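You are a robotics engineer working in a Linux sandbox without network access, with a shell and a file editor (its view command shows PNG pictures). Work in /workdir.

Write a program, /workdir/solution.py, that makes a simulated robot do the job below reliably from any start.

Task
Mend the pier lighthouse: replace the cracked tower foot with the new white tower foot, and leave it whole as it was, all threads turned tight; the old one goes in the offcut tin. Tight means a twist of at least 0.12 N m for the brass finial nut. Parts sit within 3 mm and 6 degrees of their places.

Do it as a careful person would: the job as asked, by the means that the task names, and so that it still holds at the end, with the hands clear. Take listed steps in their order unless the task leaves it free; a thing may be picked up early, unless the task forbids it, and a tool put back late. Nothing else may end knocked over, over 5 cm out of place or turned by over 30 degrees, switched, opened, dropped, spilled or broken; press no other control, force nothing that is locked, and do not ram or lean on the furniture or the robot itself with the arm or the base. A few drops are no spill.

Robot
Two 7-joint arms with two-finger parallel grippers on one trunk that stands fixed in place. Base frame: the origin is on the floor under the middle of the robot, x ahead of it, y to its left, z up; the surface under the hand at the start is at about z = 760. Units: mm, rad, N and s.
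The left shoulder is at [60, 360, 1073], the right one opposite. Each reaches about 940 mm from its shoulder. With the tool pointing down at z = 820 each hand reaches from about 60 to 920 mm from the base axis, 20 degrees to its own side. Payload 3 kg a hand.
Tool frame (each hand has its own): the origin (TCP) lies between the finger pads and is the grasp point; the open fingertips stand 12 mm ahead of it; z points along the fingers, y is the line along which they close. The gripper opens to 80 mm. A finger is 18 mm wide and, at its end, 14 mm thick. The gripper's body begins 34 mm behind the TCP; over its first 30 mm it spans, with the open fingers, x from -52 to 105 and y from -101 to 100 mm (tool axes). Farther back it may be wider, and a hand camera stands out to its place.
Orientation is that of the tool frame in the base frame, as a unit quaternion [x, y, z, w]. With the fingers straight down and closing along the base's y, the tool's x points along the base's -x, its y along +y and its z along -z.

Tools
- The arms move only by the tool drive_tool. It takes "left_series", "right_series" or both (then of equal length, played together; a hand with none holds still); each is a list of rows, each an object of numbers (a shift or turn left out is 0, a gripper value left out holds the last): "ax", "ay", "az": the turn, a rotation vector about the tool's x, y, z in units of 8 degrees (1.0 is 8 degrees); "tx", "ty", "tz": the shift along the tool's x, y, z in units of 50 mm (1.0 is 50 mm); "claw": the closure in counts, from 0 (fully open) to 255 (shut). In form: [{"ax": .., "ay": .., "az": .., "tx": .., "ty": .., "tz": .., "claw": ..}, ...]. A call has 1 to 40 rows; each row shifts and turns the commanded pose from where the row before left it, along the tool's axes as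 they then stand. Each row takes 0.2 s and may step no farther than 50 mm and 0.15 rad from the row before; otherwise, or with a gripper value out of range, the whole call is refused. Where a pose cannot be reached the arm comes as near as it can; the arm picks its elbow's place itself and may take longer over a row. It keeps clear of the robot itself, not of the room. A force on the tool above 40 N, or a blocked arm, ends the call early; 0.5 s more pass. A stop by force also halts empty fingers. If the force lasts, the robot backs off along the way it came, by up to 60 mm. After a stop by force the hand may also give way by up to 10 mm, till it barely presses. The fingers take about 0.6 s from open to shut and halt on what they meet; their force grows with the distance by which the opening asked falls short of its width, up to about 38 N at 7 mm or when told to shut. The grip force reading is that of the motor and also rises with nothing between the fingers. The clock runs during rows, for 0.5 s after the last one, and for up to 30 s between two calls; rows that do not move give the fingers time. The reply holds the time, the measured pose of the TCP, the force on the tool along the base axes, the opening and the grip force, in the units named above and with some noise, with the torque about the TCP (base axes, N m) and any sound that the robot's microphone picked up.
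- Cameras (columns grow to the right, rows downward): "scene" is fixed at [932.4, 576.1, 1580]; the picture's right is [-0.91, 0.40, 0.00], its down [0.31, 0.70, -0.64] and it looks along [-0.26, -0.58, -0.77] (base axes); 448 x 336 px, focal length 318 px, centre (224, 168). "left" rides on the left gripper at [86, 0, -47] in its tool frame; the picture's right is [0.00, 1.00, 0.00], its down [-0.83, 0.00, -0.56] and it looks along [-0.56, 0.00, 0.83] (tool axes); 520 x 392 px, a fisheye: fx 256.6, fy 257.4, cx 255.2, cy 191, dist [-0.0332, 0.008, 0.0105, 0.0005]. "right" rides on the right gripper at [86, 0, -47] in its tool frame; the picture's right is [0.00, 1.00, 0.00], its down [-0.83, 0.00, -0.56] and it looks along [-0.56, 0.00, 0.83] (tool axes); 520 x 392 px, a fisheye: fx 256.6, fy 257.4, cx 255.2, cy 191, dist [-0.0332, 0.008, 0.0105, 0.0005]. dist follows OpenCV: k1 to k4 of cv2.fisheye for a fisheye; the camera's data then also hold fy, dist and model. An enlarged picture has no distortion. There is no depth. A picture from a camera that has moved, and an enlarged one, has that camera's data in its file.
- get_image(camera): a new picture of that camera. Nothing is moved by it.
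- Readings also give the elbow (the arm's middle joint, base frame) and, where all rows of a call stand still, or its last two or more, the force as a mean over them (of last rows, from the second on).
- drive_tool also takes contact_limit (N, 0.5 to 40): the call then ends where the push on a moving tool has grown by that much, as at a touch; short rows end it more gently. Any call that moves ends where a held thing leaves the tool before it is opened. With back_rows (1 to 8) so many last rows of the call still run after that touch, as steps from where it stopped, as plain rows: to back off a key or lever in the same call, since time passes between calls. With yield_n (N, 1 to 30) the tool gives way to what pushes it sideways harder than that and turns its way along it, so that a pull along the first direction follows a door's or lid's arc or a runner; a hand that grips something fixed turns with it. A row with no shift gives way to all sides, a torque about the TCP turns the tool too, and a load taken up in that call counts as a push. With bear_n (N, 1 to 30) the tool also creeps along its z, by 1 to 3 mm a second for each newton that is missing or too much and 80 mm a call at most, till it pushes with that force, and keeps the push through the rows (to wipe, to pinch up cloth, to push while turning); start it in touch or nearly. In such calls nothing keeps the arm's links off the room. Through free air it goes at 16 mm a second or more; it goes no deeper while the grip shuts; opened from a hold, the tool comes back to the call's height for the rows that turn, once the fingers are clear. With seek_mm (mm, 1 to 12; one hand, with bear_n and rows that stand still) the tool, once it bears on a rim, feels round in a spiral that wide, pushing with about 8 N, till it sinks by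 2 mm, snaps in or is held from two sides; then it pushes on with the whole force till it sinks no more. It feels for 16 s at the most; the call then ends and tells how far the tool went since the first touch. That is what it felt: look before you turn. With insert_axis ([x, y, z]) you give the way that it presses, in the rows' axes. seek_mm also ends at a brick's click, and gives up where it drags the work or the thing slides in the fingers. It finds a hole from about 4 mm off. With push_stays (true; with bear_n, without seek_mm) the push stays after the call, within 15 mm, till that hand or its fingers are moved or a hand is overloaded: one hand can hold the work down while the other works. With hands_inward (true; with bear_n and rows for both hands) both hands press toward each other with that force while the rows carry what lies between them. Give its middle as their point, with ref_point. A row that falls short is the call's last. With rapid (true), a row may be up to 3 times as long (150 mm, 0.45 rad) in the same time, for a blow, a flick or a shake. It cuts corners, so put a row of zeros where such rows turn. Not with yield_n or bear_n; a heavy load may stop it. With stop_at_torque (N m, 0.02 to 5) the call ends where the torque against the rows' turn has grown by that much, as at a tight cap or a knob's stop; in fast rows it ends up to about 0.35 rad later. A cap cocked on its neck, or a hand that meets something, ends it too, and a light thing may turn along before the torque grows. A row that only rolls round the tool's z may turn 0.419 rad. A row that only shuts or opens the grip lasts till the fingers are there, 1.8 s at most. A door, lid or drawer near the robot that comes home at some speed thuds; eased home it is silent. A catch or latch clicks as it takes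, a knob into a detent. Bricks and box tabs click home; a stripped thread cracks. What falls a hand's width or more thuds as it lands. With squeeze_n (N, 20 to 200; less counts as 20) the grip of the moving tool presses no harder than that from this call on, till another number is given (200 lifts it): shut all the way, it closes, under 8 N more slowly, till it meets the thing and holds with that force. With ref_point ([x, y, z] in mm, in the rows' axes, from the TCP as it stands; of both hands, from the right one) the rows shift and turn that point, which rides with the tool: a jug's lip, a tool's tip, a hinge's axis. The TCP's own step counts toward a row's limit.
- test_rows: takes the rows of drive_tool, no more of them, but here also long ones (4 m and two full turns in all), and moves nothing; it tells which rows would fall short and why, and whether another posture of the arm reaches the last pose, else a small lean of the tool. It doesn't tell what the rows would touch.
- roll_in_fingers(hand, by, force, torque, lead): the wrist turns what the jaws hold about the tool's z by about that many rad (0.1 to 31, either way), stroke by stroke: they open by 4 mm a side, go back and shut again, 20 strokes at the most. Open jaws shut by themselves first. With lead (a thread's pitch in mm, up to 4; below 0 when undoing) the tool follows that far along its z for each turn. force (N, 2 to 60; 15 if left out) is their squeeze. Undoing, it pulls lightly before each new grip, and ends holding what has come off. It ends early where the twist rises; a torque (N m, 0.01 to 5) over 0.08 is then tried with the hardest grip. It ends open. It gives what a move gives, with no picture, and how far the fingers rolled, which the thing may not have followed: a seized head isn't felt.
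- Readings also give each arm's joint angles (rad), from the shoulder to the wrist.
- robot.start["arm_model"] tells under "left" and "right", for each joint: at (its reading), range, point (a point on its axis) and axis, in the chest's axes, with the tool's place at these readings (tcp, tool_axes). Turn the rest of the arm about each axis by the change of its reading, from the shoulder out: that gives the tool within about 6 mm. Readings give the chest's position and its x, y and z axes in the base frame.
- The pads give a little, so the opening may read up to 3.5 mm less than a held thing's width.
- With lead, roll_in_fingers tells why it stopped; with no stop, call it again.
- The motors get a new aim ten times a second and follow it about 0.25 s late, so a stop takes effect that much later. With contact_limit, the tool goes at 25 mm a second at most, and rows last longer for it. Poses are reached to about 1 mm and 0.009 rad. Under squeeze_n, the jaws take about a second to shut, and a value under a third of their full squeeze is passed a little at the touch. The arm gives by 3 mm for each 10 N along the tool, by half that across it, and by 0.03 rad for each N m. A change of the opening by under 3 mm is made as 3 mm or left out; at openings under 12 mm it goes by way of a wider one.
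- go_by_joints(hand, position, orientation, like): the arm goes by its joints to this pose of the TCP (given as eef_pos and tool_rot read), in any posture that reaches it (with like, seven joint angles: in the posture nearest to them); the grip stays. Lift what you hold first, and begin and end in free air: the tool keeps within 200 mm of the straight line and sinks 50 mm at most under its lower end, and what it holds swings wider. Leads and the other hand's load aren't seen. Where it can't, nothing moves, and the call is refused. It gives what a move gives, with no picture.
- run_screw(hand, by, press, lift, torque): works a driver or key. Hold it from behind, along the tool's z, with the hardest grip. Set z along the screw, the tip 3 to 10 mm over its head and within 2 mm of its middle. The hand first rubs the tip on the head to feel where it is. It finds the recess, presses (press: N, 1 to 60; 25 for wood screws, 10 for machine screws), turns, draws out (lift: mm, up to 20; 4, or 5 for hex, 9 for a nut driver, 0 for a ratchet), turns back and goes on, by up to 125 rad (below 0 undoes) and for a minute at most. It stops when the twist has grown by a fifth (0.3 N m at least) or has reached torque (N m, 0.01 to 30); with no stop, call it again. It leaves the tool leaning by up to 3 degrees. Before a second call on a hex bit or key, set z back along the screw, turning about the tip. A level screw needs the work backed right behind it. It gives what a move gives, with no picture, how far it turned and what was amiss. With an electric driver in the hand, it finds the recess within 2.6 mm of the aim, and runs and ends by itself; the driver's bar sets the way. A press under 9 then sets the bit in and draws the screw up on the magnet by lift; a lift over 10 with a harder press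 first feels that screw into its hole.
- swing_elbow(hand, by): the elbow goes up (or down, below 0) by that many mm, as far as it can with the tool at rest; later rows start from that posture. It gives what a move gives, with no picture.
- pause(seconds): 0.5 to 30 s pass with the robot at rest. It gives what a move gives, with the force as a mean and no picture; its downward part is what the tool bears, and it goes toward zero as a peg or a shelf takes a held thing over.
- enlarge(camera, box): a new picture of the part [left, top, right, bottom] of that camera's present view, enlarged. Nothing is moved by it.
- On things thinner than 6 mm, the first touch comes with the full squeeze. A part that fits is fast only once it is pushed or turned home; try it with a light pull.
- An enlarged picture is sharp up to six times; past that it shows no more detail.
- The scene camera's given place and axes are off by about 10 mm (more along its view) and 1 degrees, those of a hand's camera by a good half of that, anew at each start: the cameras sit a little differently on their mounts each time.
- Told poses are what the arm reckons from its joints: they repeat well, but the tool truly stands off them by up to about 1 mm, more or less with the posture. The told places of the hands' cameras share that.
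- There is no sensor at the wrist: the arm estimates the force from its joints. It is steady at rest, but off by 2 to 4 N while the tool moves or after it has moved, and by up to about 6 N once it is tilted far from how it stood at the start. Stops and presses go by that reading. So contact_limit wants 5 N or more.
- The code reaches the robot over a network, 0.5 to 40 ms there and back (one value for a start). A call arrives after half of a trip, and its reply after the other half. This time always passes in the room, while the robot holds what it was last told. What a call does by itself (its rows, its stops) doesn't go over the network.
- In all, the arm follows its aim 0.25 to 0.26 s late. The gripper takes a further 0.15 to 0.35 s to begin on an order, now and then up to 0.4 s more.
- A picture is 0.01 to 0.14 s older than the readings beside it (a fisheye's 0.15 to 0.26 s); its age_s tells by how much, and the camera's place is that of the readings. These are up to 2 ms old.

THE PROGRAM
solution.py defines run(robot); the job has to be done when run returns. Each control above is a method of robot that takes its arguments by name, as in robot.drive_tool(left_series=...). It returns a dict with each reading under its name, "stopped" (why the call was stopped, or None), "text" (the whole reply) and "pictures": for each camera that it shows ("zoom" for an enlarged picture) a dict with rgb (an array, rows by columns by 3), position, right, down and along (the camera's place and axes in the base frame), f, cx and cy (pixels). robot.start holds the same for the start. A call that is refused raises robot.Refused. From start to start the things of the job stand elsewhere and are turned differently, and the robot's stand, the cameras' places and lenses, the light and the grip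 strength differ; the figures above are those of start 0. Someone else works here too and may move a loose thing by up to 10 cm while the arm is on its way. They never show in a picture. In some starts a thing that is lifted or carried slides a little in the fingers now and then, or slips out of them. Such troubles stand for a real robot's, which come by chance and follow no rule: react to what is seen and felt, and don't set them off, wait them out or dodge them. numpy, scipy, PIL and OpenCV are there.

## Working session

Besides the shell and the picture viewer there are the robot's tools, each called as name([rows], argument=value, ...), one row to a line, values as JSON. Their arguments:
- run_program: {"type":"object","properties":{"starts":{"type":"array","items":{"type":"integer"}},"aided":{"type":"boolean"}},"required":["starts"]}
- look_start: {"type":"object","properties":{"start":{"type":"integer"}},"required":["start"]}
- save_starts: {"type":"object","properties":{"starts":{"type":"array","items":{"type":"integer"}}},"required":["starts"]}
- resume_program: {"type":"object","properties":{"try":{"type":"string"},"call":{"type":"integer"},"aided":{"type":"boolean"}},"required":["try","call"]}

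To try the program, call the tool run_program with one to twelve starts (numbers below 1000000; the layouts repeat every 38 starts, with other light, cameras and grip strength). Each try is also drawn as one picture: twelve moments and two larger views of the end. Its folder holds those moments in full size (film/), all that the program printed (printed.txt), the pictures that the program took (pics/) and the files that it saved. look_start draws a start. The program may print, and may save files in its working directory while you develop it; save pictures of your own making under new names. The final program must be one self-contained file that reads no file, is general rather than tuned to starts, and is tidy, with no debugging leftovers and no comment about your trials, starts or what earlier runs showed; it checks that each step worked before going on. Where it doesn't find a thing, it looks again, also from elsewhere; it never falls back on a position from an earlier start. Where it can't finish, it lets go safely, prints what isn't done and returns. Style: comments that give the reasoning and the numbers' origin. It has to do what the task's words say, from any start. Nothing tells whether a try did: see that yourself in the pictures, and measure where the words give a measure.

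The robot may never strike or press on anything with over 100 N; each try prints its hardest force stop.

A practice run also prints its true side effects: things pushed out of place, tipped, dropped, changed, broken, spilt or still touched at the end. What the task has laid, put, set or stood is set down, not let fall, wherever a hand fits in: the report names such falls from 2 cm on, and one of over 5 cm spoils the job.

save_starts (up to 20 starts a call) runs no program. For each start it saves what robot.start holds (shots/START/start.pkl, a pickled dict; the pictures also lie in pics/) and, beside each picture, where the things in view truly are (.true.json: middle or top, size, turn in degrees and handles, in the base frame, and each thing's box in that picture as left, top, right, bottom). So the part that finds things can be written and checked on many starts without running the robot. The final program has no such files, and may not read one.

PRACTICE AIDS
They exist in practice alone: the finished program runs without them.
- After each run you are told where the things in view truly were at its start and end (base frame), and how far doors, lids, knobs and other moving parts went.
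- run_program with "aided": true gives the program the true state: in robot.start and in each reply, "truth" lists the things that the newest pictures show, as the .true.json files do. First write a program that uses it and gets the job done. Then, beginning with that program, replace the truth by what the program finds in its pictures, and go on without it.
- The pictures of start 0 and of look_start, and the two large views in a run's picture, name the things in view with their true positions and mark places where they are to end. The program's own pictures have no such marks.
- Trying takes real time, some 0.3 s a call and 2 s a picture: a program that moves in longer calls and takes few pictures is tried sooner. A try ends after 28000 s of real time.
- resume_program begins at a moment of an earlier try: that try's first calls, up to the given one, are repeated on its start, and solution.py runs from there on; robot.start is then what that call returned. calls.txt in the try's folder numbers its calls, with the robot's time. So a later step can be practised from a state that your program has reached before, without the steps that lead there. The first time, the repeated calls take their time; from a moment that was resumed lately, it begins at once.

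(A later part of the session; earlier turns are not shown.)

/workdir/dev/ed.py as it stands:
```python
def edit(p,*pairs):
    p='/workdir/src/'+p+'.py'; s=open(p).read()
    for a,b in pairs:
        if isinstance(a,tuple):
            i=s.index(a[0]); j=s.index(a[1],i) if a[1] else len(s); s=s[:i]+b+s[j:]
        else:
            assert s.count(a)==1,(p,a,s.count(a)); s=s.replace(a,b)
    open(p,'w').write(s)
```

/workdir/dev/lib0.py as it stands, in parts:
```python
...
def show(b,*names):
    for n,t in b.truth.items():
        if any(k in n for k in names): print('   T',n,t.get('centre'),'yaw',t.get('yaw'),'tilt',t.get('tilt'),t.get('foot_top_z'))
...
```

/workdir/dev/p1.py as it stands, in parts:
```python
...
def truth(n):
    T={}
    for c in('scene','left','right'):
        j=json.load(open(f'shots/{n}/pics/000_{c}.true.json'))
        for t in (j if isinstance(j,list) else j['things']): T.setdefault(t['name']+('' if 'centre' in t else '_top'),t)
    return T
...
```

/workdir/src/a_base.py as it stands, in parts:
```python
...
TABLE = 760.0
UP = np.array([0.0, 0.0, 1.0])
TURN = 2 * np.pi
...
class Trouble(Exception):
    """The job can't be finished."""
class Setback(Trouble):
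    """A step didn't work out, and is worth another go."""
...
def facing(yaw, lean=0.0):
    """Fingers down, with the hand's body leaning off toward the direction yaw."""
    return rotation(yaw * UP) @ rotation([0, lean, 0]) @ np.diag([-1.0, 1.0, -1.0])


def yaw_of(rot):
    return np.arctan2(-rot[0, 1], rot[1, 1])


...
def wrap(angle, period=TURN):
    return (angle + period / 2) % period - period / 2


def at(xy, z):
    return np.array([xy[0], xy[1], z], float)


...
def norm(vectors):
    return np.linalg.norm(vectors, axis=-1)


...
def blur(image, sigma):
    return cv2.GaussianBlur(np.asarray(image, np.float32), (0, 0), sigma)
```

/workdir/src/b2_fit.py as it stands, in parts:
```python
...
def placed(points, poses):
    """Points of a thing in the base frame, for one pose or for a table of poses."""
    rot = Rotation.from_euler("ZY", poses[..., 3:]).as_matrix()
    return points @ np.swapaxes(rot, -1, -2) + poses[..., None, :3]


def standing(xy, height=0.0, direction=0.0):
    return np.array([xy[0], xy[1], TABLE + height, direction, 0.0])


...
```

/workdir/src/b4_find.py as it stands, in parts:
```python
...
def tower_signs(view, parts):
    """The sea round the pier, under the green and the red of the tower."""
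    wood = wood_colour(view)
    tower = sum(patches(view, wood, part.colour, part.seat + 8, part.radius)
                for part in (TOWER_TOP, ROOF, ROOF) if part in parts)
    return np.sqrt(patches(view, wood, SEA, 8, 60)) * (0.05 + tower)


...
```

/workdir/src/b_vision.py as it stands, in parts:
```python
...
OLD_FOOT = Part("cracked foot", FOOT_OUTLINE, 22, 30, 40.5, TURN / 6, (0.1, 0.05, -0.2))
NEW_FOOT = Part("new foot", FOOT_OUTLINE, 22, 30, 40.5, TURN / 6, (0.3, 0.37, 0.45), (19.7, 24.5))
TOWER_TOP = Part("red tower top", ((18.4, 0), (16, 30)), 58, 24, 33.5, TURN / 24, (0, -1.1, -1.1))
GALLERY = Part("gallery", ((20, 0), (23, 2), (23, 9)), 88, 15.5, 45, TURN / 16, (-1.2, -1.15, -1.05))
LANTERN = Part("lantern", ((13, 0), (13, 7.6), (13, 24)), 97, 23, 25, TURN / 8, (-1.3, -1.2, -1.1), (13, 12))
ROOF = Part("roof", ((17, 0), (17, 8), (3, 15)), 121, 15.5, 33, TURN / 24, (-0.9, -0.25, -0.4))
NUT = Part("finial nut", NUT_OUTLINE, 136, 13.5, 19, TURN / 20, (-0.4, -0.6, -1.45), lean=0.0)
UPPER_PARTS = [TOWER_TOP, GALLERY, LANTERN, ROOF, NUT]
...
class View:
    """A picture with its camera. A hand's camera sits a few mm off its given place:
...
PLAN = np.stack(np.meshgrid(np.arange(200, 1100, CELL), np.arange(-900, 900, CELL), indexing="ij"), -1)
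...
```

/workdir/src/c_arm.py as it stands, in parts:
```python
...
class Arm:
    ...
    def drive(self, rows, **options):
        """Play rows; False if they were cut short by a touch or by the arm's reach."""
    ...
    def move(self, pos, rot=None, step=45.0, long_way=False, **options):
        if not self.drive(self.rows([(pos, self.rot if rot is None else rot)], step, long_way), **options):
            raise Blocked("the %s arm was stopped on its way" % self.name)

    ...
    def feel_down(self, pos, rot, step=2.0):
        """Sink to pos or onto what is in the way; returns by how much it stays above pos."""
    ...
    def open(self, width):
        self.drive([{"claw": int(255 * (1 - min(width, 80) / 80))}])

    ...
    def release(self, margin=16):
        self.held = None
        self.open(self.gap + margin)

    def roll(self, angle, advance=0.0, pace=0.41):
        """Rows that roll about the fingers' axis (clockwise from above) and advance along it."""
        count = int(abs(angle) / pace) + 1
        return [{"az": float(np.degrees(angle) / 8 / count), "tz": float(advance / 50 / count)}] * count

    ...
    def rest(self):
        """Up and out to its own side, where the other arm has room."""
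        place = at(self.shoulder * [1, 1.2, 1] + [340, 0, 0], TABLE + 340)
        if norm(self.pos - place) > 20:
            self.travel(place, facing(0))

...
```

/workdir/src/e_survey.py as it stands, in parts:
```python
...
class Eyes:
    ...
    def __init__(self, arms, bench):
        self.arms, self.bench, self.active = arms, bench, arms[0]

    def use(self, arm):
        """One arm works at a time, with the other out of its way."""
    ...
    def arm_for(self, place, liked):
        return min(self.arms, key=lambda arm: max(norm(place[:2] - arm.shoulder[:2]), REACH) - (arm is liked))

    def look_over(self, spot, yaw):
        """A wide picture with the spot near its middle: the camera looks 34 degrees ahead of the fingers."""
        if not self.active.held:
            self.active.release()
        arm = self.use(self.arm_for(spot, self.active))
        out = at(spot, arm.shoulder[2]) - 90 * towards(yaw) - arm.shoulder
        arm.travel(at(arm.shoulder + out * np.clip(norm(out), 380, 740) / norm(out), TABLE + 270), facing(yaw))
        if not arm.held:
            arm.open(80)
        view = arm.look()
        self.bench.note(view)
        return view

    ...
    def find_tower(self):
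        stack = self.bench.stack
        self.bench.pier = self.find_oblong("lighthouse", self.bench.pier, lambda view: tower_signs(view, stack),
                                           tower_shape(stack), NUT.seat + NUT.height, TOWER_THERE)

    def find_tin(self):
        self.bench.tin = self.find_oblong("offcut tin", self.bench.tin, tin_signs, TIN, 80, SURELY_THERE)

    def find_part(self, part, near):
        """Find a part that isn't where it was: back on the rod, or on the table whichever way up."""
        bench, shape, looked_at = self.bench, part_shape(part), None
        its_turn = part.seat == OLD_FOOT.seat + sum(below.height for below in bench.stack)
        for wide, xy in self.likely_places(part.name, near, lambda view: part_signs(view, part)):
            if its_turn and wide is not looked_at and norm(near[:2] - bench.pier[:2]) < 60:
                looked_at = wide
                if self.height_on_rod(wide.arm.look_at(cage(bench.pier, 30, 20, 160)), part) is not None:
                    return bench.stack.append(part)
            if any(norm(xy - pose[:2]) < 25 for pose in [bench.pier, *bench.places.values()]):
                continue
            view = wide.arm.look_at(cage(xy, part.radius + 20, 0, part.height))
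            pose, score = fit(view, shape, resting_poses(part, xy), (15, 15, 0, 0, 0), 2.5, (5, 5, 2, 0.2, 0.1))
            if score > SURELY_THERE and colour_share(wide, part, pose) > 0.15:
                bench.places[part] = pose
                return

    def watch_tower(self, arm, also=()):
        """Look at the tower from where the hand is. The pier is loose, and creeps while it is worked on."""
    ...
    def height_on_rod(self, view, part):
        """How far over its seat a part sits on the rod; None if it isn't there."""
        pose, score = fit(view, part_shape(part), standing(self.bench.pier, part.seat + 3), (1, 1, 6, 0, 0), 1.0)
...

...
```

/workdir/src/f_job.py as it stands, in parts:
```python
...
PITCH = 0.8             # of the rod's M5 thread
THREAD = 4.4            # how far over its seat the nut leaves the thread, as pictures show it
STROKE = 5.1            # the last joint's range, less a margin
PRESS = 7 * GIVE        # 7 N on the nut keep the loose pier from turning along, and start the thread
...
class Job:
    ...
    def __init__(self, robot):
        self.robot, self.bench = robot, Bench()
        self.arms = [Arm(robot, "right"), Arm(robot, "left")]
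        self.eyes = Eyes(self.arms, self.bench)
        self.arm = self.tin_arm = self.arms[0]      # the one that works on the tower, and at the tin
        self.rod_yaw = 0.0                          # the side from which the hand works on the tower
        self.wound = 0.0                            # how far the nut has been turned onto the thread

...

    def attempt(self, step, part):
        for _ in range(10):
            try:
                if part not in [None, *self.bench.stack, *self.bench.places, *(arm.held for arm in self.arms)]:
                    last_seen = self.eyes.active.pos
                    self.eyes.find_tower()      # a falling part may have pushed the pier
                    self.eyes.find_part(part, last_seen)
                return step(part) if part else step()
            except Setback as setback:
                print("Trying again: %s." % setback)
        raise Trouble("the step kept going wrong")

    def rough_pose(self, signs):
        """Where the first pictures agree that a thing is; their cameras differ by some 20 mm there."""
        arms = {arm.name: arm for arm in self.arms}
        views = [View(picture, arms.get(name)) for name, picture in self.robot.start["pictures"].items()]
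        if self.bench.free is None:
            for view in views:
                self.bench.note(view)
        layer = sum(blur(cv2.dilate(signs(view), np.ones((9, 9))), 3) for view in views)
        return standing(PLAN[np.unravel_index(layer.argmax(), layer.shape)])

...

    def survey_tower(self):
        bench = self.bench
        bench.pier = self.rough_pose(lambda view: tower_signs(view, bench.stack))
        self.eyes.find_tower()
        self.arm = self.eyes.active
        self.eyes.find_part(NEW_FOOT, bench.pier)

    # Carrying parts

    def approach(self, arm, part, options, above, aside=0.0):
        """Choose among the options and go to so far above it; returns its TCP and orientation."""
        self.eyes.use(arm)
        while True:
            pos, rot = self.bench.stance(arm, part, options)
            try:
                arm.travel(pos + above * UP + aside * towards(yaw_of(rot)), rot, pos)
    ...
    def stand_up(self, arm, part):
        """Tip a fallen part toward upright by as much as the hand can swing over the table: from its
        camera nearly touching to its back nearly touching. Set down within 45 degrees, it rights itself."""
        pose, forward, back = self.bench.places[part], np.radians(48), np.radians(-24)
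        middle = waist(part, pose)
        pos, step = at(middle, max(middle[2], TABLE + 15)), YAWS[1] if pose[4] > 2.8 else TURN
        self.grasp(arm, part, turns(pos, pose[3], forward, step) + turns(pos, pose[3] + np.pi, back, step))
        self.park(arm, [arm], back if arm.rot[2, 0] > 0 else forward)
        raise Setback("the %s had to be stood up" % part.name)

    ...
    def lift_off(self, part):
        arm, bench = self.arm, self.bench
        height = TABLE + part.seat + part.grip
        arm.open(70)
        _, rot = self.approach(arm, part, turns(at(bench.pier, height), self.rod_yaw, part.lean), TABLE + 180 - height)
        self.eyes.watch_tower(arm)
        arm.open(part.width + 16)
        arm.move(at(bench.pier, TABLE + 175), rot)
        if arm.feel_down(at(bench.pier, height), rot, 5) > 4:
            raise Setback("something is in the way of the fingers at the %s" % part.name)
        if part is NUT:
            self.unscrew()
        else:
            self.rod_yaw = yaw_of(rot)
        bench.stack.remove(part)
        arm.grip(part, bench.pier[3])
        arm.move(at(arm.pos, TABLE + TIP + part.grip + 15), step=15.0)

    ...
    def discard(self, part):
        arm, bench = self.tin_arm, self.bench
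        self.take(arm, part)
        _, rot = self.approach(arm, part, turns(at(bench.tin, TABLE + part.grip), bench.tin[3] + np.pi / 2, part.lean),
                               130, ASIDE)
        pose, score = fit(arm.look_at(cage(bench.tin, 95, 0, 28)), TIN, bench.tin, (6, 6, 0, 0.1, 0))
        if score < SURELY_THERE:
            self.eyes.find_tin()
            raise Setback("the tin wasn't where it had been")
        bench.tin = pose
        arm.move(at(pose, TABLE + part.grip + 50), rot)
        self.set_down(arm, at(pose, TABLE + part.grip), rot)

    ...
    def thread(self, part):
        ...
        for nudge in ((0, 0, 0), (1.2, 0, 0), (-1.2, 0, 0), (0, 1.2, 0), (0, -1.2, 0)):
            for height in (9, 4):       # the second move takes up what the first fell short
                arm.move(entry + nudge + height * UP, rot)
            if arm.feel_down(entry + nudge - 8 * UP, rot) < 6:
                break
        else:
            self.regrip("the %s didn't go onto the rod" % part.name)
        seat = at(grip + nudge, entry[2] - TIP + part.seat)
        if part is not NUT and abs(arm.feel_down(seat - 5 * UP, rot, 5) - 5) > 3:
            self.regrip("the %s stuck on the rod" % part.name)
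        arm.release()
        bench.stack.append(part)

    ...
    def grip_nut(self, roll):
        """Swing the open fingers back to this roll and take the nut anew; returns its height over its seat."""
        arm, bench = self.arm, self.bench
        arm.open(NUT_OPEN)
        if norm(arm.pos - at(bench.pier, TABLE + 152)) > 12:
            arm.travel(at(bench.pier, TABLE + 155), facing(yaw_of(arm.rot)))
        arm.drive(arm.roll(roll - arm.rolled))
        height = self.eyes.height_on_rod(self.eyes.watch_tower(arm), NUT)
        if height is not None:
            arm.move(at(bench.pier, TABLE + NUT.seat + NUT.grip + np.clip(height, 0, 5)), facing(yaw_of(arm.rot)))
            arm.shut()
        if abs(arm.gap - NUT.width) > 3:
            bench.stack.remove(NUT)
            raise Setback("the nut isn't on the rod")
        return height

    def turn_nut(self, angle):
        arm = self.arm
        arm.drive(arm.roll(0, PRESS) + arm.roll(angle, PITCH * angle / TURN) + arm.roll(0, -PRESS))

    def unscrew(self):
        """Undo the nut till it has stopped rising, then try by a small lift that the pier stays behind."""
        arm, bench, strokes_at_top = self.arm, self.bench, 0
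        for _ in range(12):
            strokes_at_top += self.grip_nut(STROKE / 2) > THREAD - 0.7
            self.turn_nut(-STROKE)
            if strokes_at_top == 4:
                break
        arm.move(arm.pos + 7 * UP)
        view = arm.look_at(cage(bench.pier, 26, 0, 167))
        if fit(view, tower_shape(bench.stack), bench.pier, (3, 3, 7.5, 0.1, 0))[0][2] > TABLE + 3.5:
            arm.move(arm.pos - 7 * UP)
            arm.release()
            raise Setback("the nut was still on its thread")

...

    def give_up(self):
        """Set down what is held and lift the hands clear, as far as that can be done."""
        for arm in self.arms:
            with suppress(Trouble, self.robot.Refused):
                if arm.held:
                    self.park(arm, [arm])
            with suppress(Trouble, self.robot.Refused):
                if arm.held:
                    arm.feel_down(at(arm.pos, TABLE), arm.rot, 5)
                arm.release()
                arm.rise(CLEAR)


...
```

```bash
cd /workdir/dev && python3 - <<'E'
from ed import edit
edit('e_survey',
("        self.arms, self.bench, self.active = arms, bench, arms[0]\n","        self.arms, self.bench, self.active = arms, bench, arms[0]\n        self.workers = arms     # after the survey, only those with a calibrated camera\n"),
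("        return min(self.arms, key","        return min(self.workers, key"),
("            self.active.release()\n","            self.active.open(max(self.active.gap + 5, 38))      # the fingers may be shut on the rod\n"),
("    def find_part(",'''    def survey(self, views):
        """Find everything, beginning with the first pictures, whose cameras disagree by some 20 mm."""
        def best_place(signs):
            layer = sum(blur(cv2.dilate(signs(view), np.ones((9, 9))), 3) for view in views)
            return standing(PLAN[np.unravel_index(layer.argmax(), layer.shape)])

        bench = self.bench
        for view in views:
            bench.note(view)
        bench.tin, bench.pier = best_place(tin_signs), best_place(lambda view: tower_signs(view, bench.stack))
        self.active = self.arm_for(bench.tin, self.active)      # if it can, one arm does it all
        self.find_tower()
        self.find_tin()
        self.workers = [arm for arm in self.arms if arm.mount.any()]
        self.find_part(NEW_FOOT, bench.pier)

    def find_part('''))
edit('f_job',
(("        self.arm = self.tin_arm","    def attempt"),'''        self.arm = self.arms[0]     # the one that works on the tower
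        self.rod_yaw = 0.0          # and the side from which it does
        self.wound = 0.0            # how far the nut has been turned onto the thread
        pictures = robot.start["pictures"]
        self.first_views = [View(pictures["scene"])] + [View(pictures[arm.name], arm) for arm in self.arms]

    def steps(self):
        """What there is to do: (in words, the step, the part that it needs)."""
        return ([("find the things", self.survey, None)]
                + [("take off the " + part.name, self.take_off, part) for part in UPPER_PARTS[::-1]]
                + [("put the cracked foot in the tin", self.discard, OLD_FOOT)]
                + [("put on the " + part.name, self.put_on, part) for part in [NEW_FOOT, *UPPER_PARTS]]
                + [("take the hands away", self.withdraw, None)])

'''),
(("    def rough_pose","    # Carrying parts"),'''    def survey(self):
        self.eyes.survey(self.first_views)
        self.arm = self.eyes.arm_for(self.bench.pier, self.eyes.active)

'''),
("        arm, bench = self.tin_arm, self.bench\n","        arm, bench = self.eyes.arm_for(self.bench.tin, self.arm), self.bench\n"),
('''        raise Setback("the %s had to be stood up"''','''        del self.bench.places[part]
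        raise Setback("the %s had to be stood up"'''),
('''        if part is not NUT and abs(arm.feel_down(seat - 5 * UP, rot, 5) - 5) > 3:
''','''        if part is NUT:
            down = (self.eyes.height_on_rod(self.eyes.watch_tower(arm), NUT) or np.inf) < THREAD + 3
        else:
            down = abs(arm.feel_down(seat - 5 * UP, rot, 5) - 5) < 3
        if not down:
'''),
(("    def turn_nut","        for _ in range(12)"),'''    def turn_nut(self, angle, press=PRESS):
        arm = self.arm
        arm.drive(arm.roll(0, press) + arm.roll(angle, PITCH * angle / TURN) + arm.roll(0, -press))

    def loosen(self):
        """Break the nut loose by a small turn, pressing harder if the pier turns along."""
        for press in (PRESS, 2 * PRESS, 3 * PRESS):
            self.grip_nut(STROKE / 2)
            heading = self.bench.pier[3]
            self.turn_nut(-0.2, press)
            self.eyes.watch_tower(self.arm)
            if self.bench.pier[3] - heading < 0.1:
                return
        raise Trouble("the nut is seized")

    def unscrew(self):
        """Undo the nut till it has stopped rising, then try by a small lift that the pier stays behind."""
        arm, bench, strokes_at_top = self.arm, self.bench, 0
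        self.loosen()
'''),
(("        height = self.eyes.height_on_rod(self.eyes.watch_tower(arm), NUT)\n        if height is None or height > 2.2","    def give_up"),'''        if min(height, self.eyes.height_on_rod(self.eyes.watch_tower(arm), NUT) or height) > THREAD / 2:
            self.wound = 0.0
            raise Setback("the nut didn't run down to the roof")

    def withdraw(self):
        for arm in self.arms:
            arm.rest()

'''))
E
cat > spy.py <<'E'


import pickle, time, traceback, sys, functools
np.set_printoptions(precision=2, suppress=True, linewidth=200)
NAMES = {OLD_FOOT: 'cracked tower foot', NEW_FOOT: 'white tower foot', TOWER_TOP: 'red tower top', GALLERY: 'black gallery', LANTERN: 'yellow lantern', ROOF: 'green roof', NUT: 'brass finial nut'}
HOOK = []
class Spy:
    def __init__(s, robot):
        s.r = robot; s.start = robot.start; s.Refused = robot.Refused; s.log = []; s.truth = {}; s.last = robot.start; s.note('start', {}, robot.start)
    def note(s, name, k, rep):
        if 'left_eef_pos' in rep: s.last = rep
        f = sys._getframe(); tag = []; part = ''
        while f:
            if isinstance(f.f_locals.get('self'), (Job, Eyes)):
                tag.append(f.f_code.co_name); part = getattr(f.f_locals.get('part'), 'name', part)
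            f = f.f_back
        s.tag = '/'.join(tag[::-1][1:]) + ':' + part
        for t in rep.get('truth') or []:
            n = t['name'] + ('' if 'centre' in t else '_top'); o = s.truth.get(n)
            if o and n in [*NAMES.values(), 'model pier', 'offcut tin']:
                c = np.array(t['centre'])
                if norm(c - o['centre']) > 6 and min(norm(c - s.last[h + '_eef_pos']) for h in ('left', 'right')) > 25: print('  ** JUMP', len(s.log), s.tag, n, o['centre'], c, t.get('tilt'))
            s.truth[n] = t
        s.log.append((s.tag, {a: b for a, b in rep.items() if a != 'truth'}, {a: b for a, b in s.last.items() if a not in ('pictures', 'text', 'truth', 'arm_model')}, dict(s.truth), name, {a: (len(b) if 'series' in a else b) for a, b in k.items()}))
        if rep.get('heard') or name == 'go_by_joints' or (rep.get('stopped') and k.get('contact_limit') != 9): print('  !', len(s.log) - 1, s.tag, name, rep.get('heard'), str(rep.get('stopped'))[:100])
        return rep
    def __getattr__(s, name):
        def f(**k):
            for h in HOOK: h(s, name, k)
            try: return s.note(name, k, getattr(s.r, name)(**k))
            except s.Refused as e: print('  ! refused', name, e, k.get('position')); raise
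        return f
def say(*a): print('%3d %5.1f' % (len(SPY.log) - 1, SPY.last['time']), *a)
def tru(n):
    t = SPY.truth.get(NAMES.get(n, n)); return np.array([*t['centre'][:2], t['foot_top_z'][0], t['yaw'], t['tilt']]) if t else np.zeros(5)
def deg(p): return p * [1, 1, 1, 57.3, 57.3]
def after(cls, name, show):
    old = getattr(cls, name)
    def new(*a, **k):
        r = old(*a, **k); show(r, *a, **k); return r
    setattr(cls, name, new)
FITS = []
_fit, _held = fit, held_pose
def fit(*a, **k):
    r = _fit(*a, **k); FITS.append((len(SPY.log) - 1, sys._getframe(1).f_code.co_name, SPY.tag, *r))
    if FITS[-1][1] in ('find_part', 'find_oblong', 'discard', 'unscrew') or (FITS[-1][1] != 'held_pose' and r[1] < 0.4): say('  fit', FITS[-1][1], deg(r[0]).round(), '%.2f' % r[1])
    return r
def held_pose(view, part):
    p, sc = r = _held(view, part); say('held', part.name, (placed(part.grip * UP, p)[0] - view.pos) @ facing(p[3]), 'tilt %.1f (%d) score %.2f' % (p[4] * 57.3, tru(part)[4], sc)); return r
after(Eyes, 'calibrate_on', lambda r, s, v, *a: say('calibrated', v.arm.name, v.arm.mount, deg(r)))
after(Eyes, 'survey', lambda r, s, *a: say('survey', deg(s.bench.pier) - tru('model pier'), deg(s.bench.tin) - tru('offcut tin')))
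after(Eyes, 'find_part', lambda r, s, p, n: say('found', p.name, deg(s.bench.places[p]).round() if p in s.bench.places else 'on rod', tru(p)))
after(Job, 'approach', lambda r, s, arm, p, *a: say('at', SPY.tag, r[0].round(), round(yaw_of(r[1]) * 57.3), 'j4 %.2f' % arm.joints[3]))
after(Job, 'grip_nut', lambda r, s, a: print('(%.1f %d)' % (r, tru(NUT)[2] - 896), end=' '))
after(Job, 'put_on', lambda r, s, p: say('ON', p.name, (tru(p) - tru('model pier') - [0, 0, p.seat, 0, 0]), 'mod %.0f' % wrap((tru(p) - tru('model pier'))[3], np.degrees(p.repeat)), 'pier', deg(s.bench.pier).round()))
_run = run
def run(robot):
    global SPY
    SPY = Spy(robot); t = time.process_time()
    try: _run(SPY)
    except Exception: print(traceback.format_exc()[-1200:])
    finally: say('cpu', time.process_time() - t); pickle.dump(SPY.log, open('log.pkl', 'wb')); pickle.dump(FITS, open('fits.pkl', 'wb')); print('\n' * 2000)
E
cd /workdir; cat > dev/build.sh <<'E'
#!/bin/bash
cd /workdir; cat src/a_base.py src/b_vision.py src/b2_fit.py src/b3_shapes.py src/b4_find.py src/c_arm.py src/d_plan.py src/e_survey.py src/f_job.py "$@" > solution.py; python3 -m py_compile solution.py && wc -l solution.py; python3 -m pyflakes solution.py 2>/dev/null | head
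E
chmod +x dev/build.sh; dev/build.sh dev/spy.py; df -h /workdir | tail -1
```

```text
1327 solution.py
/dev/vda        252G  3.5G   78G   5% /
```

run_program(starts=[100,101,114], aided=true)

```text
start 100: the program ran to its end; ended at 39 s after 18 calls; force stops 0; side effects: none; picture: runs/016_start100/film.png
truly, at the start (base frame, mm): model pier middle [613.0, -81.0, 832.0], turned -33.0 degrees; white tower foot middle [628.0, 22.0, 778.0], turned -71.0 degrees; red tower top middle [613.0, -81.0, 833.0], turned -33.0 degrees; black gallery middle [613.0, -81.0, 856.0], turned -33.0 degrees; yellow lantern middle [613.0, -81.0, 869.0], turned -33.0 degrees; green roof middle [613.0, -81.0, 888.0], turned -33.0 degrees; brass finial nut middle [613.0, -81.0, 906.0], turned -33.0 degrees; cracked tower foot middle [613.0, -81.0, 800.0], turned -33.0 degrees; offcut tin top [700.0, -560.0, 761.0], turned -90.0 degrees; frigate hull middle [630.0, 190.0, 769.0], turned -93.0 degrees; destroyer hull middle [700.0, 200.0, 769.0], turned -78.0 degrees; tug hull middle [785.0, 200.0, 770.0], turned -85.0 degrees; cork sanding block middle [640.0, -400.0, 772.0], turned -82.0 degrees; kitchen scale tare button middle [784.0, 375.0, 779.0], slid to -0.0 (shut 0.0, open 2.0); dusting brush middle [615.0, -570.0, 776.0], turned -87.0 degrees; tiny wide delta jet middle [950.0, 60.0, 768.0], turned -90.0 degrees
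truly, at the end (base frame, mm): model pier middle [613.0, -81.0, 832.0], turned -33.0 degrees; white tower foot middle [628.0, 22.0, 778.0], turned -71.0 degrees; red tower top middle [613.0, -81.0, 833.0], turned -33.0 degrees; black gallery middle [613.0, -81.0, 856.0], turned -33.0 degrees; yellow lantern middle [613.0, -81.0, 869.0], turned -33.0 degrees; green roof middle [613.0, -81.0, 888.0], turned -33.0 degrees; brass finial nut middle [613.0, -81.0, 906.0], turned -33.0 degrees; cracked tower foot middle [613.0, -81.0, 800.0], turned -33.0 degrees; offcut tin top [700.0, -560.0, 761.0], turned -90.0 degrees; tiny jet middle [640.0, -228.0, 764.0], turned -90.0 degrees; spare runner middle [640.0, -230.0, 762.0], turned -90.0 degrees; frigate hull middle [630.0, 190.0, 769.0], turned -93.0 degrees; destroyer hull middle [700.0, 200.0, 769.0], turned -78.0 degrees; middle table drawer middle [517.0, -30.0, 654.0], slid to 0.0 (shut 0.0, open 310.0); tug hull middle [785.0, 200.0, 770.0], turned -85.0 degrees; cork sanding block middle [640.0, -400.0, 772.0], turned -82.0 degrees
truly, parts that move: kitchen scale tare button slides from 0 (shut) to 2 (open) mm: -0 at the start, -0 to -0 on the way, -0 at the end; middle table drawer slides from 0 (shut) to 310 (open) mm: 0 at the start, 0 to 0 on the way, 0 at the end
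 0.] 0.50
  ! refused drive_tool row 1 steps farther than a row can; nothing moved None
Stopped: row 1 steps farther than a row can; nothing moved. Not done: find the things, take off the finial nut, take off the roof, take off the lantern, take off the gallery, take off the red tower top, put the cracked foot in the tin, put on the new foot, put on the red tower top, put on the gallery, put on the lantern, put on the roof, put on the finial nut, take the hands away.
 17  38.8 cpu 22.248926243

start 101: the program ran to its end; ended at 35 s after 18 calls; force stops 0; side effects: none; picture: runs/016_start101/film.png
truly, at the start (base frame, mm): model pier middle [432.0, -187.0, 832.0], turned -128.0 degrees; white tower foot middle [581.0, -99.0, 778.0], turned -116.0 degrees; red tower top middle [432.0, -187.0, 833.0], turned -128.0 degrees; black gallery middle [432.0, -187.0, 856.0], turned -128.0 degrees; yellow lantern middle [432.0, -187.0, 869.0], turned -128.0 degrees; green roof middle [432.0, -187.0, 888.0], turned -128.0 degrees; brass finial nut middle [432.0, -187.0, 906.0], turned -128.0 degrees; cracked tower foot middle [432.0, -187.0, 800.0], turned -128.0 degrees; offcut tin top [650.0, -610.0, 761.0], turned -90.0 degrees; tiny jet middle [590.0, -278.0, 764.0], turned -90.0 degrees; spare runner middle [590.0, -280.0, 762.0], turned -90.0 degrees; frigate hull middle [580.0, 140.0, 769.0], turned -93.0 degrees; destroyer hull middle [650.0, 150.0, 769.0], turned -78.0 degrees; middle table drawer middle [467.0, -80.0, 654.0], slid to 0.0 (shut 0.0, open 310.0); cork sanding block middle [590.0, -450.0, 772.0], turned -82.0 degrees
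truly, at the end (base frame, mm): model pier middle [432.0, -187.0, 832.0], turned -128.0 degrees; white tower foot middle [581.0, -99.0, 778.0], turned -116.0 degrees; red tower top middle [432.0, -187.0, 833.0], turned -128.0 degrees; black gallery middle [432.0, -187.0, 856.0], turned -128.0 degrees; yellow lantern middle [432.0, -187.0, 869.0], turned -128.0 degrees; green roof middle [432.0, -187.0, 888.0], turned -128.0 degrees; brass finial nut middle [432.0, -187.0, 906.0], turned -128.0 degrees; cracked tower foot middle [432.0, -187.0, 800.0], turned -128.0 degrees; offcut tin top [650.0, -610.0, 761.0], turned -90.0 degrees; tiny jet middle [590.0, -278.0, 764.0], turned -90.0 degrees; spare runner middle [590.0, -280.0, 762.0], turned -90.0 degrees; middle table drawer middle [467.0, -80.0, 654.0], slid to 0.0 (shut 0.0, open 310.0); cork sanding block middle [590.0, -450.0, 772.0], turned -82.0 degrees; blue detail brush middle [605.0, 369.0, 763.0], turned -93.0 degrees; red paint brush middle [645.0, 379.0, 763.0], turned -86.0 degrees; frigate hull middle [580.0, 140.0, 769.0], turned -93.0 degrees
truly, parts that move: middle table drawer slides from 0 (shut) to 310 (open) mm: 0 at the start, 0 to 0 on the way, 0 at the end
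 0.] 0.50
  ! refused drive_tool row 1 steps farther than a row can; nothing moved None
Stopped: row 1 steps farther than a row can; nothing moved. Not done: find the things, take off the finial nut, take off the roof, take off the lantern, take off the gallery, take off the red tower top, put the cracked foot in the tin, put on the new foot, put on the red tower top, put on the gallery, put on the lantern, put on the roof, put on the finial nut, take the hands away.
 17  35.0 cpu 21.363786465

start 114: the program ran to its end; ended at 36 s after 18 calls; force stops 0; side effects: none; picture: runs/016_start114/film.png
truly, at the start (base frame, mm): model pier middle [761.0, -169.0, 832.0], turned 135.0 degrees; white tower foot middle [915.0, -247.0, 778.0], turned 110.0 degrees; red tower top middle [761.0, -169.0, 833.0], turned 135.0 degrees; black gallery middle [761.0, -169.0, 856.0], turned 135.0 degrees; yellow lantern middle [761.0, -169.0, 869.0], turned 135.0 degrees; green roof middle [761.0, -169.0, 888.0], turned 135.0 degrees; brass finial nut middle [761.0, -169.0, 906.0], turned 135.0 degrees; cracked tower foot middle [761.0, -169.0, 800.0], turned 135.0 degrees; offcut tin top [850.0, 310.0, 761.0], turned 90.0 degrees; tiny mid-size delta jet middle [555.0, -309.0, 786.0], turned 90.0 degrees; tiny swept-wing attack jet middle [556.0, -278.0, 786.0], turned 89.0 degrees; model submarine middle [481.0, -15.0, 859.0], turned 93.0 degrees; tiny wide delta jet middle [601.0, -310.0, 768.0], turned 90.0 degrees; aircraft sprue middle [576.0, -256.0, 778.0], turned 90.0 degrees; tiny wide-winged bomber middle [553.0, -220.0, 788.0], turned 90.0 degrees; tiny short-winged fighter middle [602.0, -273.0, 768.0], turned 90.0 degrees
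truly, at the end (base frame, mm): model pier middle [761.0, -169.0, 832.0], turned 135.0 degrees; white tower foot middle [915.0, -247.0, 778.0], turned 110.0 degrees; red tower top middle [761.0, -169.0, 833.0], turned 135.0 degrees; black gallery middle [761.0, -169.0, 856.0], turned 135.0 degrees; yellow lantern middle [761.0, -169.0, 869.0], turned 135.0 degrees; green roof middle [761.0, -169.0, 888.0], turned 135.0 degrees; brass finial nut middle [761.0, -169.0, 906.0], turned 135.0 degrees; cracked tower foot middle [761.0, -169.0, 800.0], turned 135.0 degrees; offcut tin top [850.0, 310.0, 761.0], turned 90.0 degrees; tiny folded-wing radar plane middle [595.0, -203.0, 772.0], turned 90.0 degrees; tiny tow tractor middle [603.0, -134.0, 763.0], turned 90.0 degrees; tiny narrow delta jet middle [603.0, -236.0, 769.0], turned 90.0 degrees; tiny tow tractor middle [593.0, -155.0, 764.0], turned 90.0 degrees; sprue stub middle [599.0, -123.0, 762.0], turned 90.0 degrees; sprue stub middle [592.0, -165.0, 762.0], turned 90.0 degrees; sprue stub middle [586.0, -127.0, 762.0], turned 90.0 degrees
truly, parts that move: dial turns from 0 (shut) to 355 (open) degrees: 0 at the start, 0 to 0 on the way, 0 at the end
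 0.] 0.53
  ! refused drive_tool row 1 steps farther than a row can; nothing moved None
Stopped: row 1 steps farther than a row can; nothing moved. Not done: find the things, take off the finial nut, take off the roof, take off the lantern, take off the gallery, take off the red tower top, put the cracked foot in the tin, put on the new foot, put on the red tower top, put on the gallery, put on the lantern, put on the roof, put on the finial nut, take the hands away.
 17  36.3 cpu 22.140517913
```

```bash
cd /workdir/dev && python3 - <<'E'
from ed import edit
edit('c_arm',("count = int(abs(angle) / pace) + 1","count = int(max(abs(angle) / 0.41, abs(advance) / 20)) + 1"),("advance=0.0, pace=0.41)","advance=0.0)"))
E
cd ..; dev/build.sh dev/spy.py; wc -l src/*; cat > dev/pr.sh <<'E'
#!/bin/bash
grep -v '^$' /workdir/runs/$1/printed.txt | cut -c1-${2:-200}
E
chmod +x dev/pr.sh
```

```text
1327 solution.py
   86 src/a_base.py
  134 src/b2_fit.py
   78 src/b3_shapes.py
   72 src/b4_find.py
  141 src/b_vision.py
  212 src/c_arm.py
   77 src/d_plan.py
  153 src/e_survey.py
  312 src/f_job.py
 1265 total
```

run_program(starts=[100,101,114], aided=true)

```text
start 100: the program ran to its end; ended at 34 s after 18 calls; force stops 0; side effects: none; picture: runs/017_start100/film.png
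truly, at the start (base frame, mm): model pier middle [613.0, -81.0, 832.0], turned -33.0 degrees; white tower foot middle [628.0, 22.0, 778.0], turned -71.0 degrees; red tower top middle [613.0, -81.0, 833.0], turned -33.0 degrees; black gallery middle [613.0, -81.0, 856.0], turned -33.0 degrees; yellow lantern middle [613.0, -81.0, 869.0], turned -33.0 degrees; green roof middle [613.0, -81.0, 888.0], turned -33.0 degrees; brass finial nut middle [613.0, -81.0, 906.0], turned -33.0 degrees; cracked tower foot middle [613.0, -81.0, 800.0], turned -33.0 degrees; offcut tin top [700.0, -560.0, 761.0], turned -90.0 degrees; frigate hull middle [630.0, 190.0, 769.0], turned -93.0 degrees; destroyer hull middle [700.0, 200.0, 769.0], turned -78.0 degrees; tug hull middle [785.0, 200.0, 770.0], turned -85.0 degrees; cork sanding block middle [640.0, -400.0, 772.0], turned -82.0 degrees; kitchen scale tare button middle [784.0, 375.0, 779.0], slid to -0.0 (shut 0.0, open 2.0); dusting brush middle [615.0, -570.0, 776.0], turned -87.0 degrees; tiny wide delta jet middle [950.0, 60.0, 768.0], turned -90.0 degrees
truly, at the end (base frame, mm): model pier middle [613.0, -81.0, 832.0], turned -33.0 degrees; white tower foot middle [628.0, 22.0, 778.0], turned -71.0 degrees; red tower top middle [613.0, -81.0, 833.0], turned -33.0 degrees; black gallery middle [613.0, -81.0, 856.0], turned -33.0 degrees; yellow lantern middle [613.0, -81.0, 869.0], turned -33.0 degrees; green roof middle [613.0, -81.0, 888.0], turned -33.0 degrees; brass finial nut middle [613.0, -81.0, 906.0], turned -33.0 degrees; cracked tower foot middle [613.0, -81.0, 800.0], turned -33.0 degrees; offcut tin top [700.0, -560.0, 761.0], turned -90.0 degrees; tiny jet middle [640.0, -228.0, 764.0], turned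 -90.0 degrees; spare runner middle [640.0, -230.0, 762.0], turned -90.0 degrees; frigate hull middle [630.0, 190.0, 769.0], turned -93.0 degrees; destroyer hull middle [700.0, 200.0, 769.0], turned -78.0 degrees; middle table drawer middle [517.0, -30.0, 654.0], slid to 0.0 (shut 0.0, open 310.0); tug hull middle [785.0, 200.0, 770.0], turned -85.0 degrees; cork sanding block middle [640.0, -400.0, 772.0], turned -82.0 degrees
truly, parts that move: kitchen scale tare button slides from 0 (shut) to 2 (open) mm: -0 at the start, -0 to -0 on the way, -0 at the end; middle table drawer slides from 0 (shut) to 310 (open) mm: 0 at the start, 0 to 0 on the way, 0 at the end
.50
  ! refused drive_tool row 1 steps farther than a row can; nothing moved None
Stopped: row 1 steps farther than a row can; nothing moved. Not done: find the things, take off the finial nut, take off the roof, take off the lantern, take off the gallery, take off the red tower top, put the cracked foot in the tin, put on the new foot, put on the red tower top, put on the gallery, put on the lantern, put on the roof, put on the finial nut, take the hands away.
 17  34.3 cpu 19.179452255999998

start 101: the program ran to its end; ended at 34 s after 18 calls; force stops 0; side effects: none; picture: runs/017_start101/film.png
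truly, at the start (base frame, mm): model pier middle [432.0, -187.0, 832.0], turned -128.0 degrees; white tower foot middle [581.0, -99.0, 778.0], turned -116.0 degrees; red tower top middle [432.0, -187.0, 833.0], turned -128.0 degrees; black gallery middle [432.0, -187.0, 856.0], turned -128.0 degrees; yellow lantern middle [432.0, -187.0, 869.0], turned -128.0 degrees; green roof middle [432.0, -187.0, 888.0], turned -128.0 degrees; brass finial nut middle [432.0, -187.0, 906.0], turned -128.0 degrees; cracked tower foot middle [432.0, -187.0, 800.0], turned -128.0 degrees; offcut tin top [650.0, -610.0, 761.0], turned -90.0 degrees; tiny jet middle [590.0, -278.0, 764.0], turned -90.0 degrees; spare runner middle [590.0, -280.0, 762.0], turned -90.0 degrees; frigate hull middle [580.0, 140.0, 769.0], turned -93.0 degrees; destroyer hull middle [650.0, 150.0, 769.0], turned -78.0 degrees; middle table drawer middle [467.0, -80.0, 654.0], slid to 0.0 (shut 0.0, open 310.0); cork sanding block middle [590.0, -450.0, 772.0], turned -82.0 degrees
truly, at the end (base frame, mm): model pier middle [432.0, -187.0, 832.0], turned -128.0 degrees; white tower foot middle [581.0, -99.0, 778.0], turned -116.0 degrees; red tower top middle [432.0, -187.0, 833.0], turned -128.0 degrees; black gallery middle [432.0, -187.0, 856.0], turned -128.0 degrees; yellow lantern middle [432.0, -187.0, 869.0], turned -128.0 degrees; green roof middle [432.0, -187.0, 888.0], turned -128.0 degrees; brass finial nut middle [432.0, -187.0, 906.0], turned -128.0 degrees; cracked tower foot middle [432.0, -187.0, 800.0], turned -128.0 degrees; offcut tin top [650.0, -610.0, 761.0], turned -90.0 degrees; tiny jet middle [590.0, -278.0, 764.0], turned -90.0 degrees; spare runner middle [590.0,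 -280.0, 762.0], turned -90.0 degrees; middle table drawer middle [467.0, -80.0, 654.0], slid to 0.0 (shut 0.0, open 310.0); cork sanding block middle [590.0, -450.0, 772.0], turned -82.0 degrees; blue detail brush middle [605.0, 369.0, 763.0], turned -93.0 degrees; red paint brush middle [645.0, 379.0, 763.0], turned -86.0 degrees; frigate hull middle [580.0, 140.0, 769.0], turned -93.0 degrees
truly, parts that move: middle table drawer slides from 0 (shut) to 310 (open) mm: 0 at the start, 0 to 0 on the way, 0 at the end
 0.] 0.50
  ! refused drive_tool row 1 steps farther than a row can; nothing moved None
Stopped: row 1 steps farther than a row can; nothing moved. Not done: find the things, take off the finial nut, take off the roof, take off the lantern, take off the gallery, take off the red tower top, put the cracked foot in the tin, put on the new foot, put on the red tower top, put on the gallery, put on the lantern, put on the roof, put on the finial nut, take the hands away.
 17  34.0 cpu 18.735000593

start 114: the program ran to its end; ended at 32 s after 18 calls; force stops 0; side effects: none; picture: runs/017_start114/film.png
truly, at the start (base frame, mm): model pier middle [761.0, -169.0, 832.0], turned 135.0 degrees; white tower foot middle [915.0, -247.0, 778.0], turned 110.0 degrees; red tower top middle [761.0, -169.0, 833.0], turned 135.0 degrees; black gallery middle [761.0, -169.0, 856.0], turned 135.0 degrees; yellow lantern middle [761.0, -169.0, 869.0], turned 135.0 degrees; green roof middle [761.0, -169.0, 888.0], turned 135.0 degrees; brass finial nut middle [761.0, -169.0, 906.0], turned 135.0 degrees; cracked tower foot middle [761.0, -169.0, 800.0], turned 135.0 degrees; offcut tin top [850.0, 310.0, 761.0], turned 90.0 degrees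; tiny mid-size delta jet middle [555.0, -309.0, 786.0], turned 90.0 degrees; tiny swept-wing attack jet middle [556.0, -278.0, 786.0], turned 89.0 degrees; model submarine middle [481.0, -15.0, 859.0], turned 93.0 degrees; tiny wide delta jet middle [601.0, -310.0, 768.0], turned 90.0 degrees; aircraft sprue middle [576.0, -256.0, 778.0], turned 90.0 degrees; tiny wide-winged bomber middle [553.0, -220.0, 788.0], turned 90.0 degrees; tiny short-winged fighter middle [602.0, -273.0, 768.0], turned 90.0 degrees
truly, at the end (base frame, mm): model pier middle [761.0, -169.0, 832.0], turned 135.0 degrees; white tower foot middle [915.0, -247.0, 778.0], turned 110.0 degrees; red tower top middle [761.0, -169.0, 833.0], turned 135.0 degrees; black gallery middle [761.0, -169.0, 856.0], turned 135.0 degrees; yellow lantern middle [761.0, -169.0, 869.0], turned 135.0 degrees; green roof middle [761.0, -169.0, 888.0], turned 135.0 degrees; brass finial nut middle [761.0, -169.0, 906.0], turned 135.0 degrees; cracked tower foot middle [761.0, -169.0, 800.0], turned 135.0 degrees; offcut tin top [850.0, 310.0, 761.0], turned 90.0 degrees; tiny folded-wing radar plane middle [595.0, -203.0, 772.0], turned 90.0 degrees; tiny tow tractor middle [603.0, -134.0, 763.0], turned 90.0 degrees; tiny narrow delta jet middle [603.0, -236.0, 769.0], turned 90.0 degrees; tiny tow tractor middle [593.0, -155.0, 764.0], turned 90.0 degrees; sprue stub middle [599.0, -123.0, 762.0], turned 90.0 degrees; sprue stub middle [592.0, -165.0, 762.0], turned 90.0 degrees; sprue stub middle [586.0, -127.0, 762.0], turned 90.0 degrees
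truly, parts that move: dial turns from 0 (shut) to 355 (open) degrees: 0 at the start, 0 to 0 on the way, 0 at the end
 0.] 0.52
  ! refused drive_tool row 1 steps farther than a row can; nothing moved None
Stopped: row 1 steps farther than a row can; nothing moved. Not done: find the things, take off the finial nut, take off the roof, take off the lantern, take off the gallery, take off the red tower top, put the cracked foot in the tin, put on the new foot, put on the red tower top, put on the gallery, put on the lantern, put on the roof, put on the finial nut, take the hands away.
 17  32.1 cpu 19.616657936
```

```bash
cd /workdir; tail -4 runs/017_start100/calls.txt | cut -c1-260; dev/pr.sh 017_start100 150
```

```text
14 32.8 s drive_tool
15 32.8 s enlarge
16 33.6 s drive_tool
17 34.3 s drive_tool
 10  22.8   fit find_oblong [617. -72. 750. -33.   0.] 0.50
  ! refused drive_tool row 1 steps farther than a row can; nothing moved None
Stopped: row 1 steps farther than a row can; nothing moved. Not done: find the things, take off the finial nut, take off the roof, take off the lanter
 17  34.3 cpu 19.179452255999998
```

```bash
cd /workdir/dev && python3 - <<'E'
from ed import edit
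edit('c_arm',("count = int(max(abs(angle) / 0.41, abs(advance) / 20)) + 1","count = int(abs(angle) / 0.41) + 1"))
edit('e_survey',("            arm.drive(arm.roll(roll - arm.rolled, arm.pos[2] - (TABLE + top + height)))\n","            arm.move(at(pose, TABLE + top + height))\n            arm.drive(arm.roll(roll - arm.rolled))\n"))
E
cd ..; dev/build.sh dev/spy.py
```

```text
1328 solution.py
```

run_program(starts=[100], aided=true)

```text
start 100: the program ran to its end; ended at 956 s after 637 calls; force stops 0; side effects: none; picture: runs/018_start100/film.png
truly, at the start (base frame, mm): model pier middle [613.0, -81.0, 832.0], turned -33.0 degrees; white tower foot middle [628.0, 22.0, 778.0], turned -71.0 degrees; red tower top middle [613.0, -81.0, 833.0], turned -33.0 degrees; black gallery middle [613.0, -81.0, 856.0], turned -33.0 degrees; yellow lantern middle [613.0, -81.0, 869.0], turned -33.0 degrees; green roof middle [613.0, -81.0, 888.0], turned -33.0 degrees; brass finial nut middle [613.0, -81.0, 906.0], turned -33.0 degrees; cracked tower foot middle [613.0, -81.0, 800.0], turned -33.0 degrees; offcut tin top [700.0, -560.0, 761.0], turned -90.0 degrees; frigate hull middle [630.0, 190.0, 769.0], turned -93.0 degrees; destroyer hull middle [700.0, 200.0, 769.0], turned -78.0 degrees; tug hull middle [785.0, 200.0, 770.0], turned -85.0 degrees; cork sanding block middle [640.0, -400.0, 772.0], turned -82.0 degrees; kitchen scale tare button middle [784.0, 375.0, 779.0], slid to -0.0 (shut 0.0, open 2.0); dusting brush middle [615.0, -570.0, 776.0], turned -87.0 degrees; tiny wide delta jet middle [950.0, 60.0, 768.0], turned -90.0 degrees
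truly, at the end (base frame, mm): model pier middle [614.0, -83.0, 832.0], turned -30.0 degrees; white tower foot middle [614.0, -83.0, 800.0], turned 147.0 degrees; red tower top middle [614.0, -83.0, 833.0], turned -27.0 degrees; black gallery middle [614.0, -83.0, 856.0], turned -29.0 degrees; yellow lantern middle [458.0, -20.0, 772.0], turned 2.0 degrees; green roof middle [739.0, -159.0, 767.0], turned -77.0 degrees; brass finial nut middle [500.0, -180.0, 770.0], turned 28.0 degrees; cracked tower foot middle [701.0, -559.0, 782.0], turned 157.0 degrees; offcut tin top [700.0, -560.0, 761.0], turned -90.0 degrees; middle table drawer middle [517.0, -30.0, 654.0], slid to 0.0 (shut 0.0, open 310.0); frigate hull middle [630.0, 190.0, 769.0], turned -93.0 degrees; tiny jet middle [640.0, -228.0, 764.0], turned -90.0 degrees; spare runner middle [640.0, -230.0, 762.0], turned -90.0 degrees; destroyer hull middle [700.0, 200.0, 769.0], turned -78.0 degrees; blue detail brush middle [655.0, 419.0, 763.0], turned -93.0 degrees; tug hull middle [785.0, 200.0, 770.0], turned -85.0 degrees
truly, parts that move: kitchen scale tare button slides from 0 (shut) to 2 (open) mm: -0 at the start, -0 to -0 on the way, -0 at the end; middle table drawer slides from 0 (shut) to 310 (open) mm: 0 at the start, 0 to 0 on the way, 0 at the end; booklet cover turns from 0 (shut) to 180 (open) degrees: -0 at the start, -0 to -0 on the way, -0 at the end; dial turns from 0 (shut) to 355 (open) degrees: 0 at the start, 0 to 0 on the way, 0 at the end
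 at put_on/take/pick/grasp/approach:lantern [459. -21. 783.] 15 j4 1.70
621 931.1 at put_on/thread/approach:lantern [614. -83. 880.] -15 j4 1.04
623 931.8 held lantern [0.26 0.05 4.07] tilt -7.5 (0) score 0.83
627 942.4 at put_on/thread/regrip/park/approach:lantern [460. -20. 783.] 15 j4 1.69
Trying again: the lantern has slid in the fingers.
Stopped: the step kept going wrong. Not done: put on the lantern, put on the roof, put on the finial nut, take the hands away.
637 955.9 cpu 63.783748114
```

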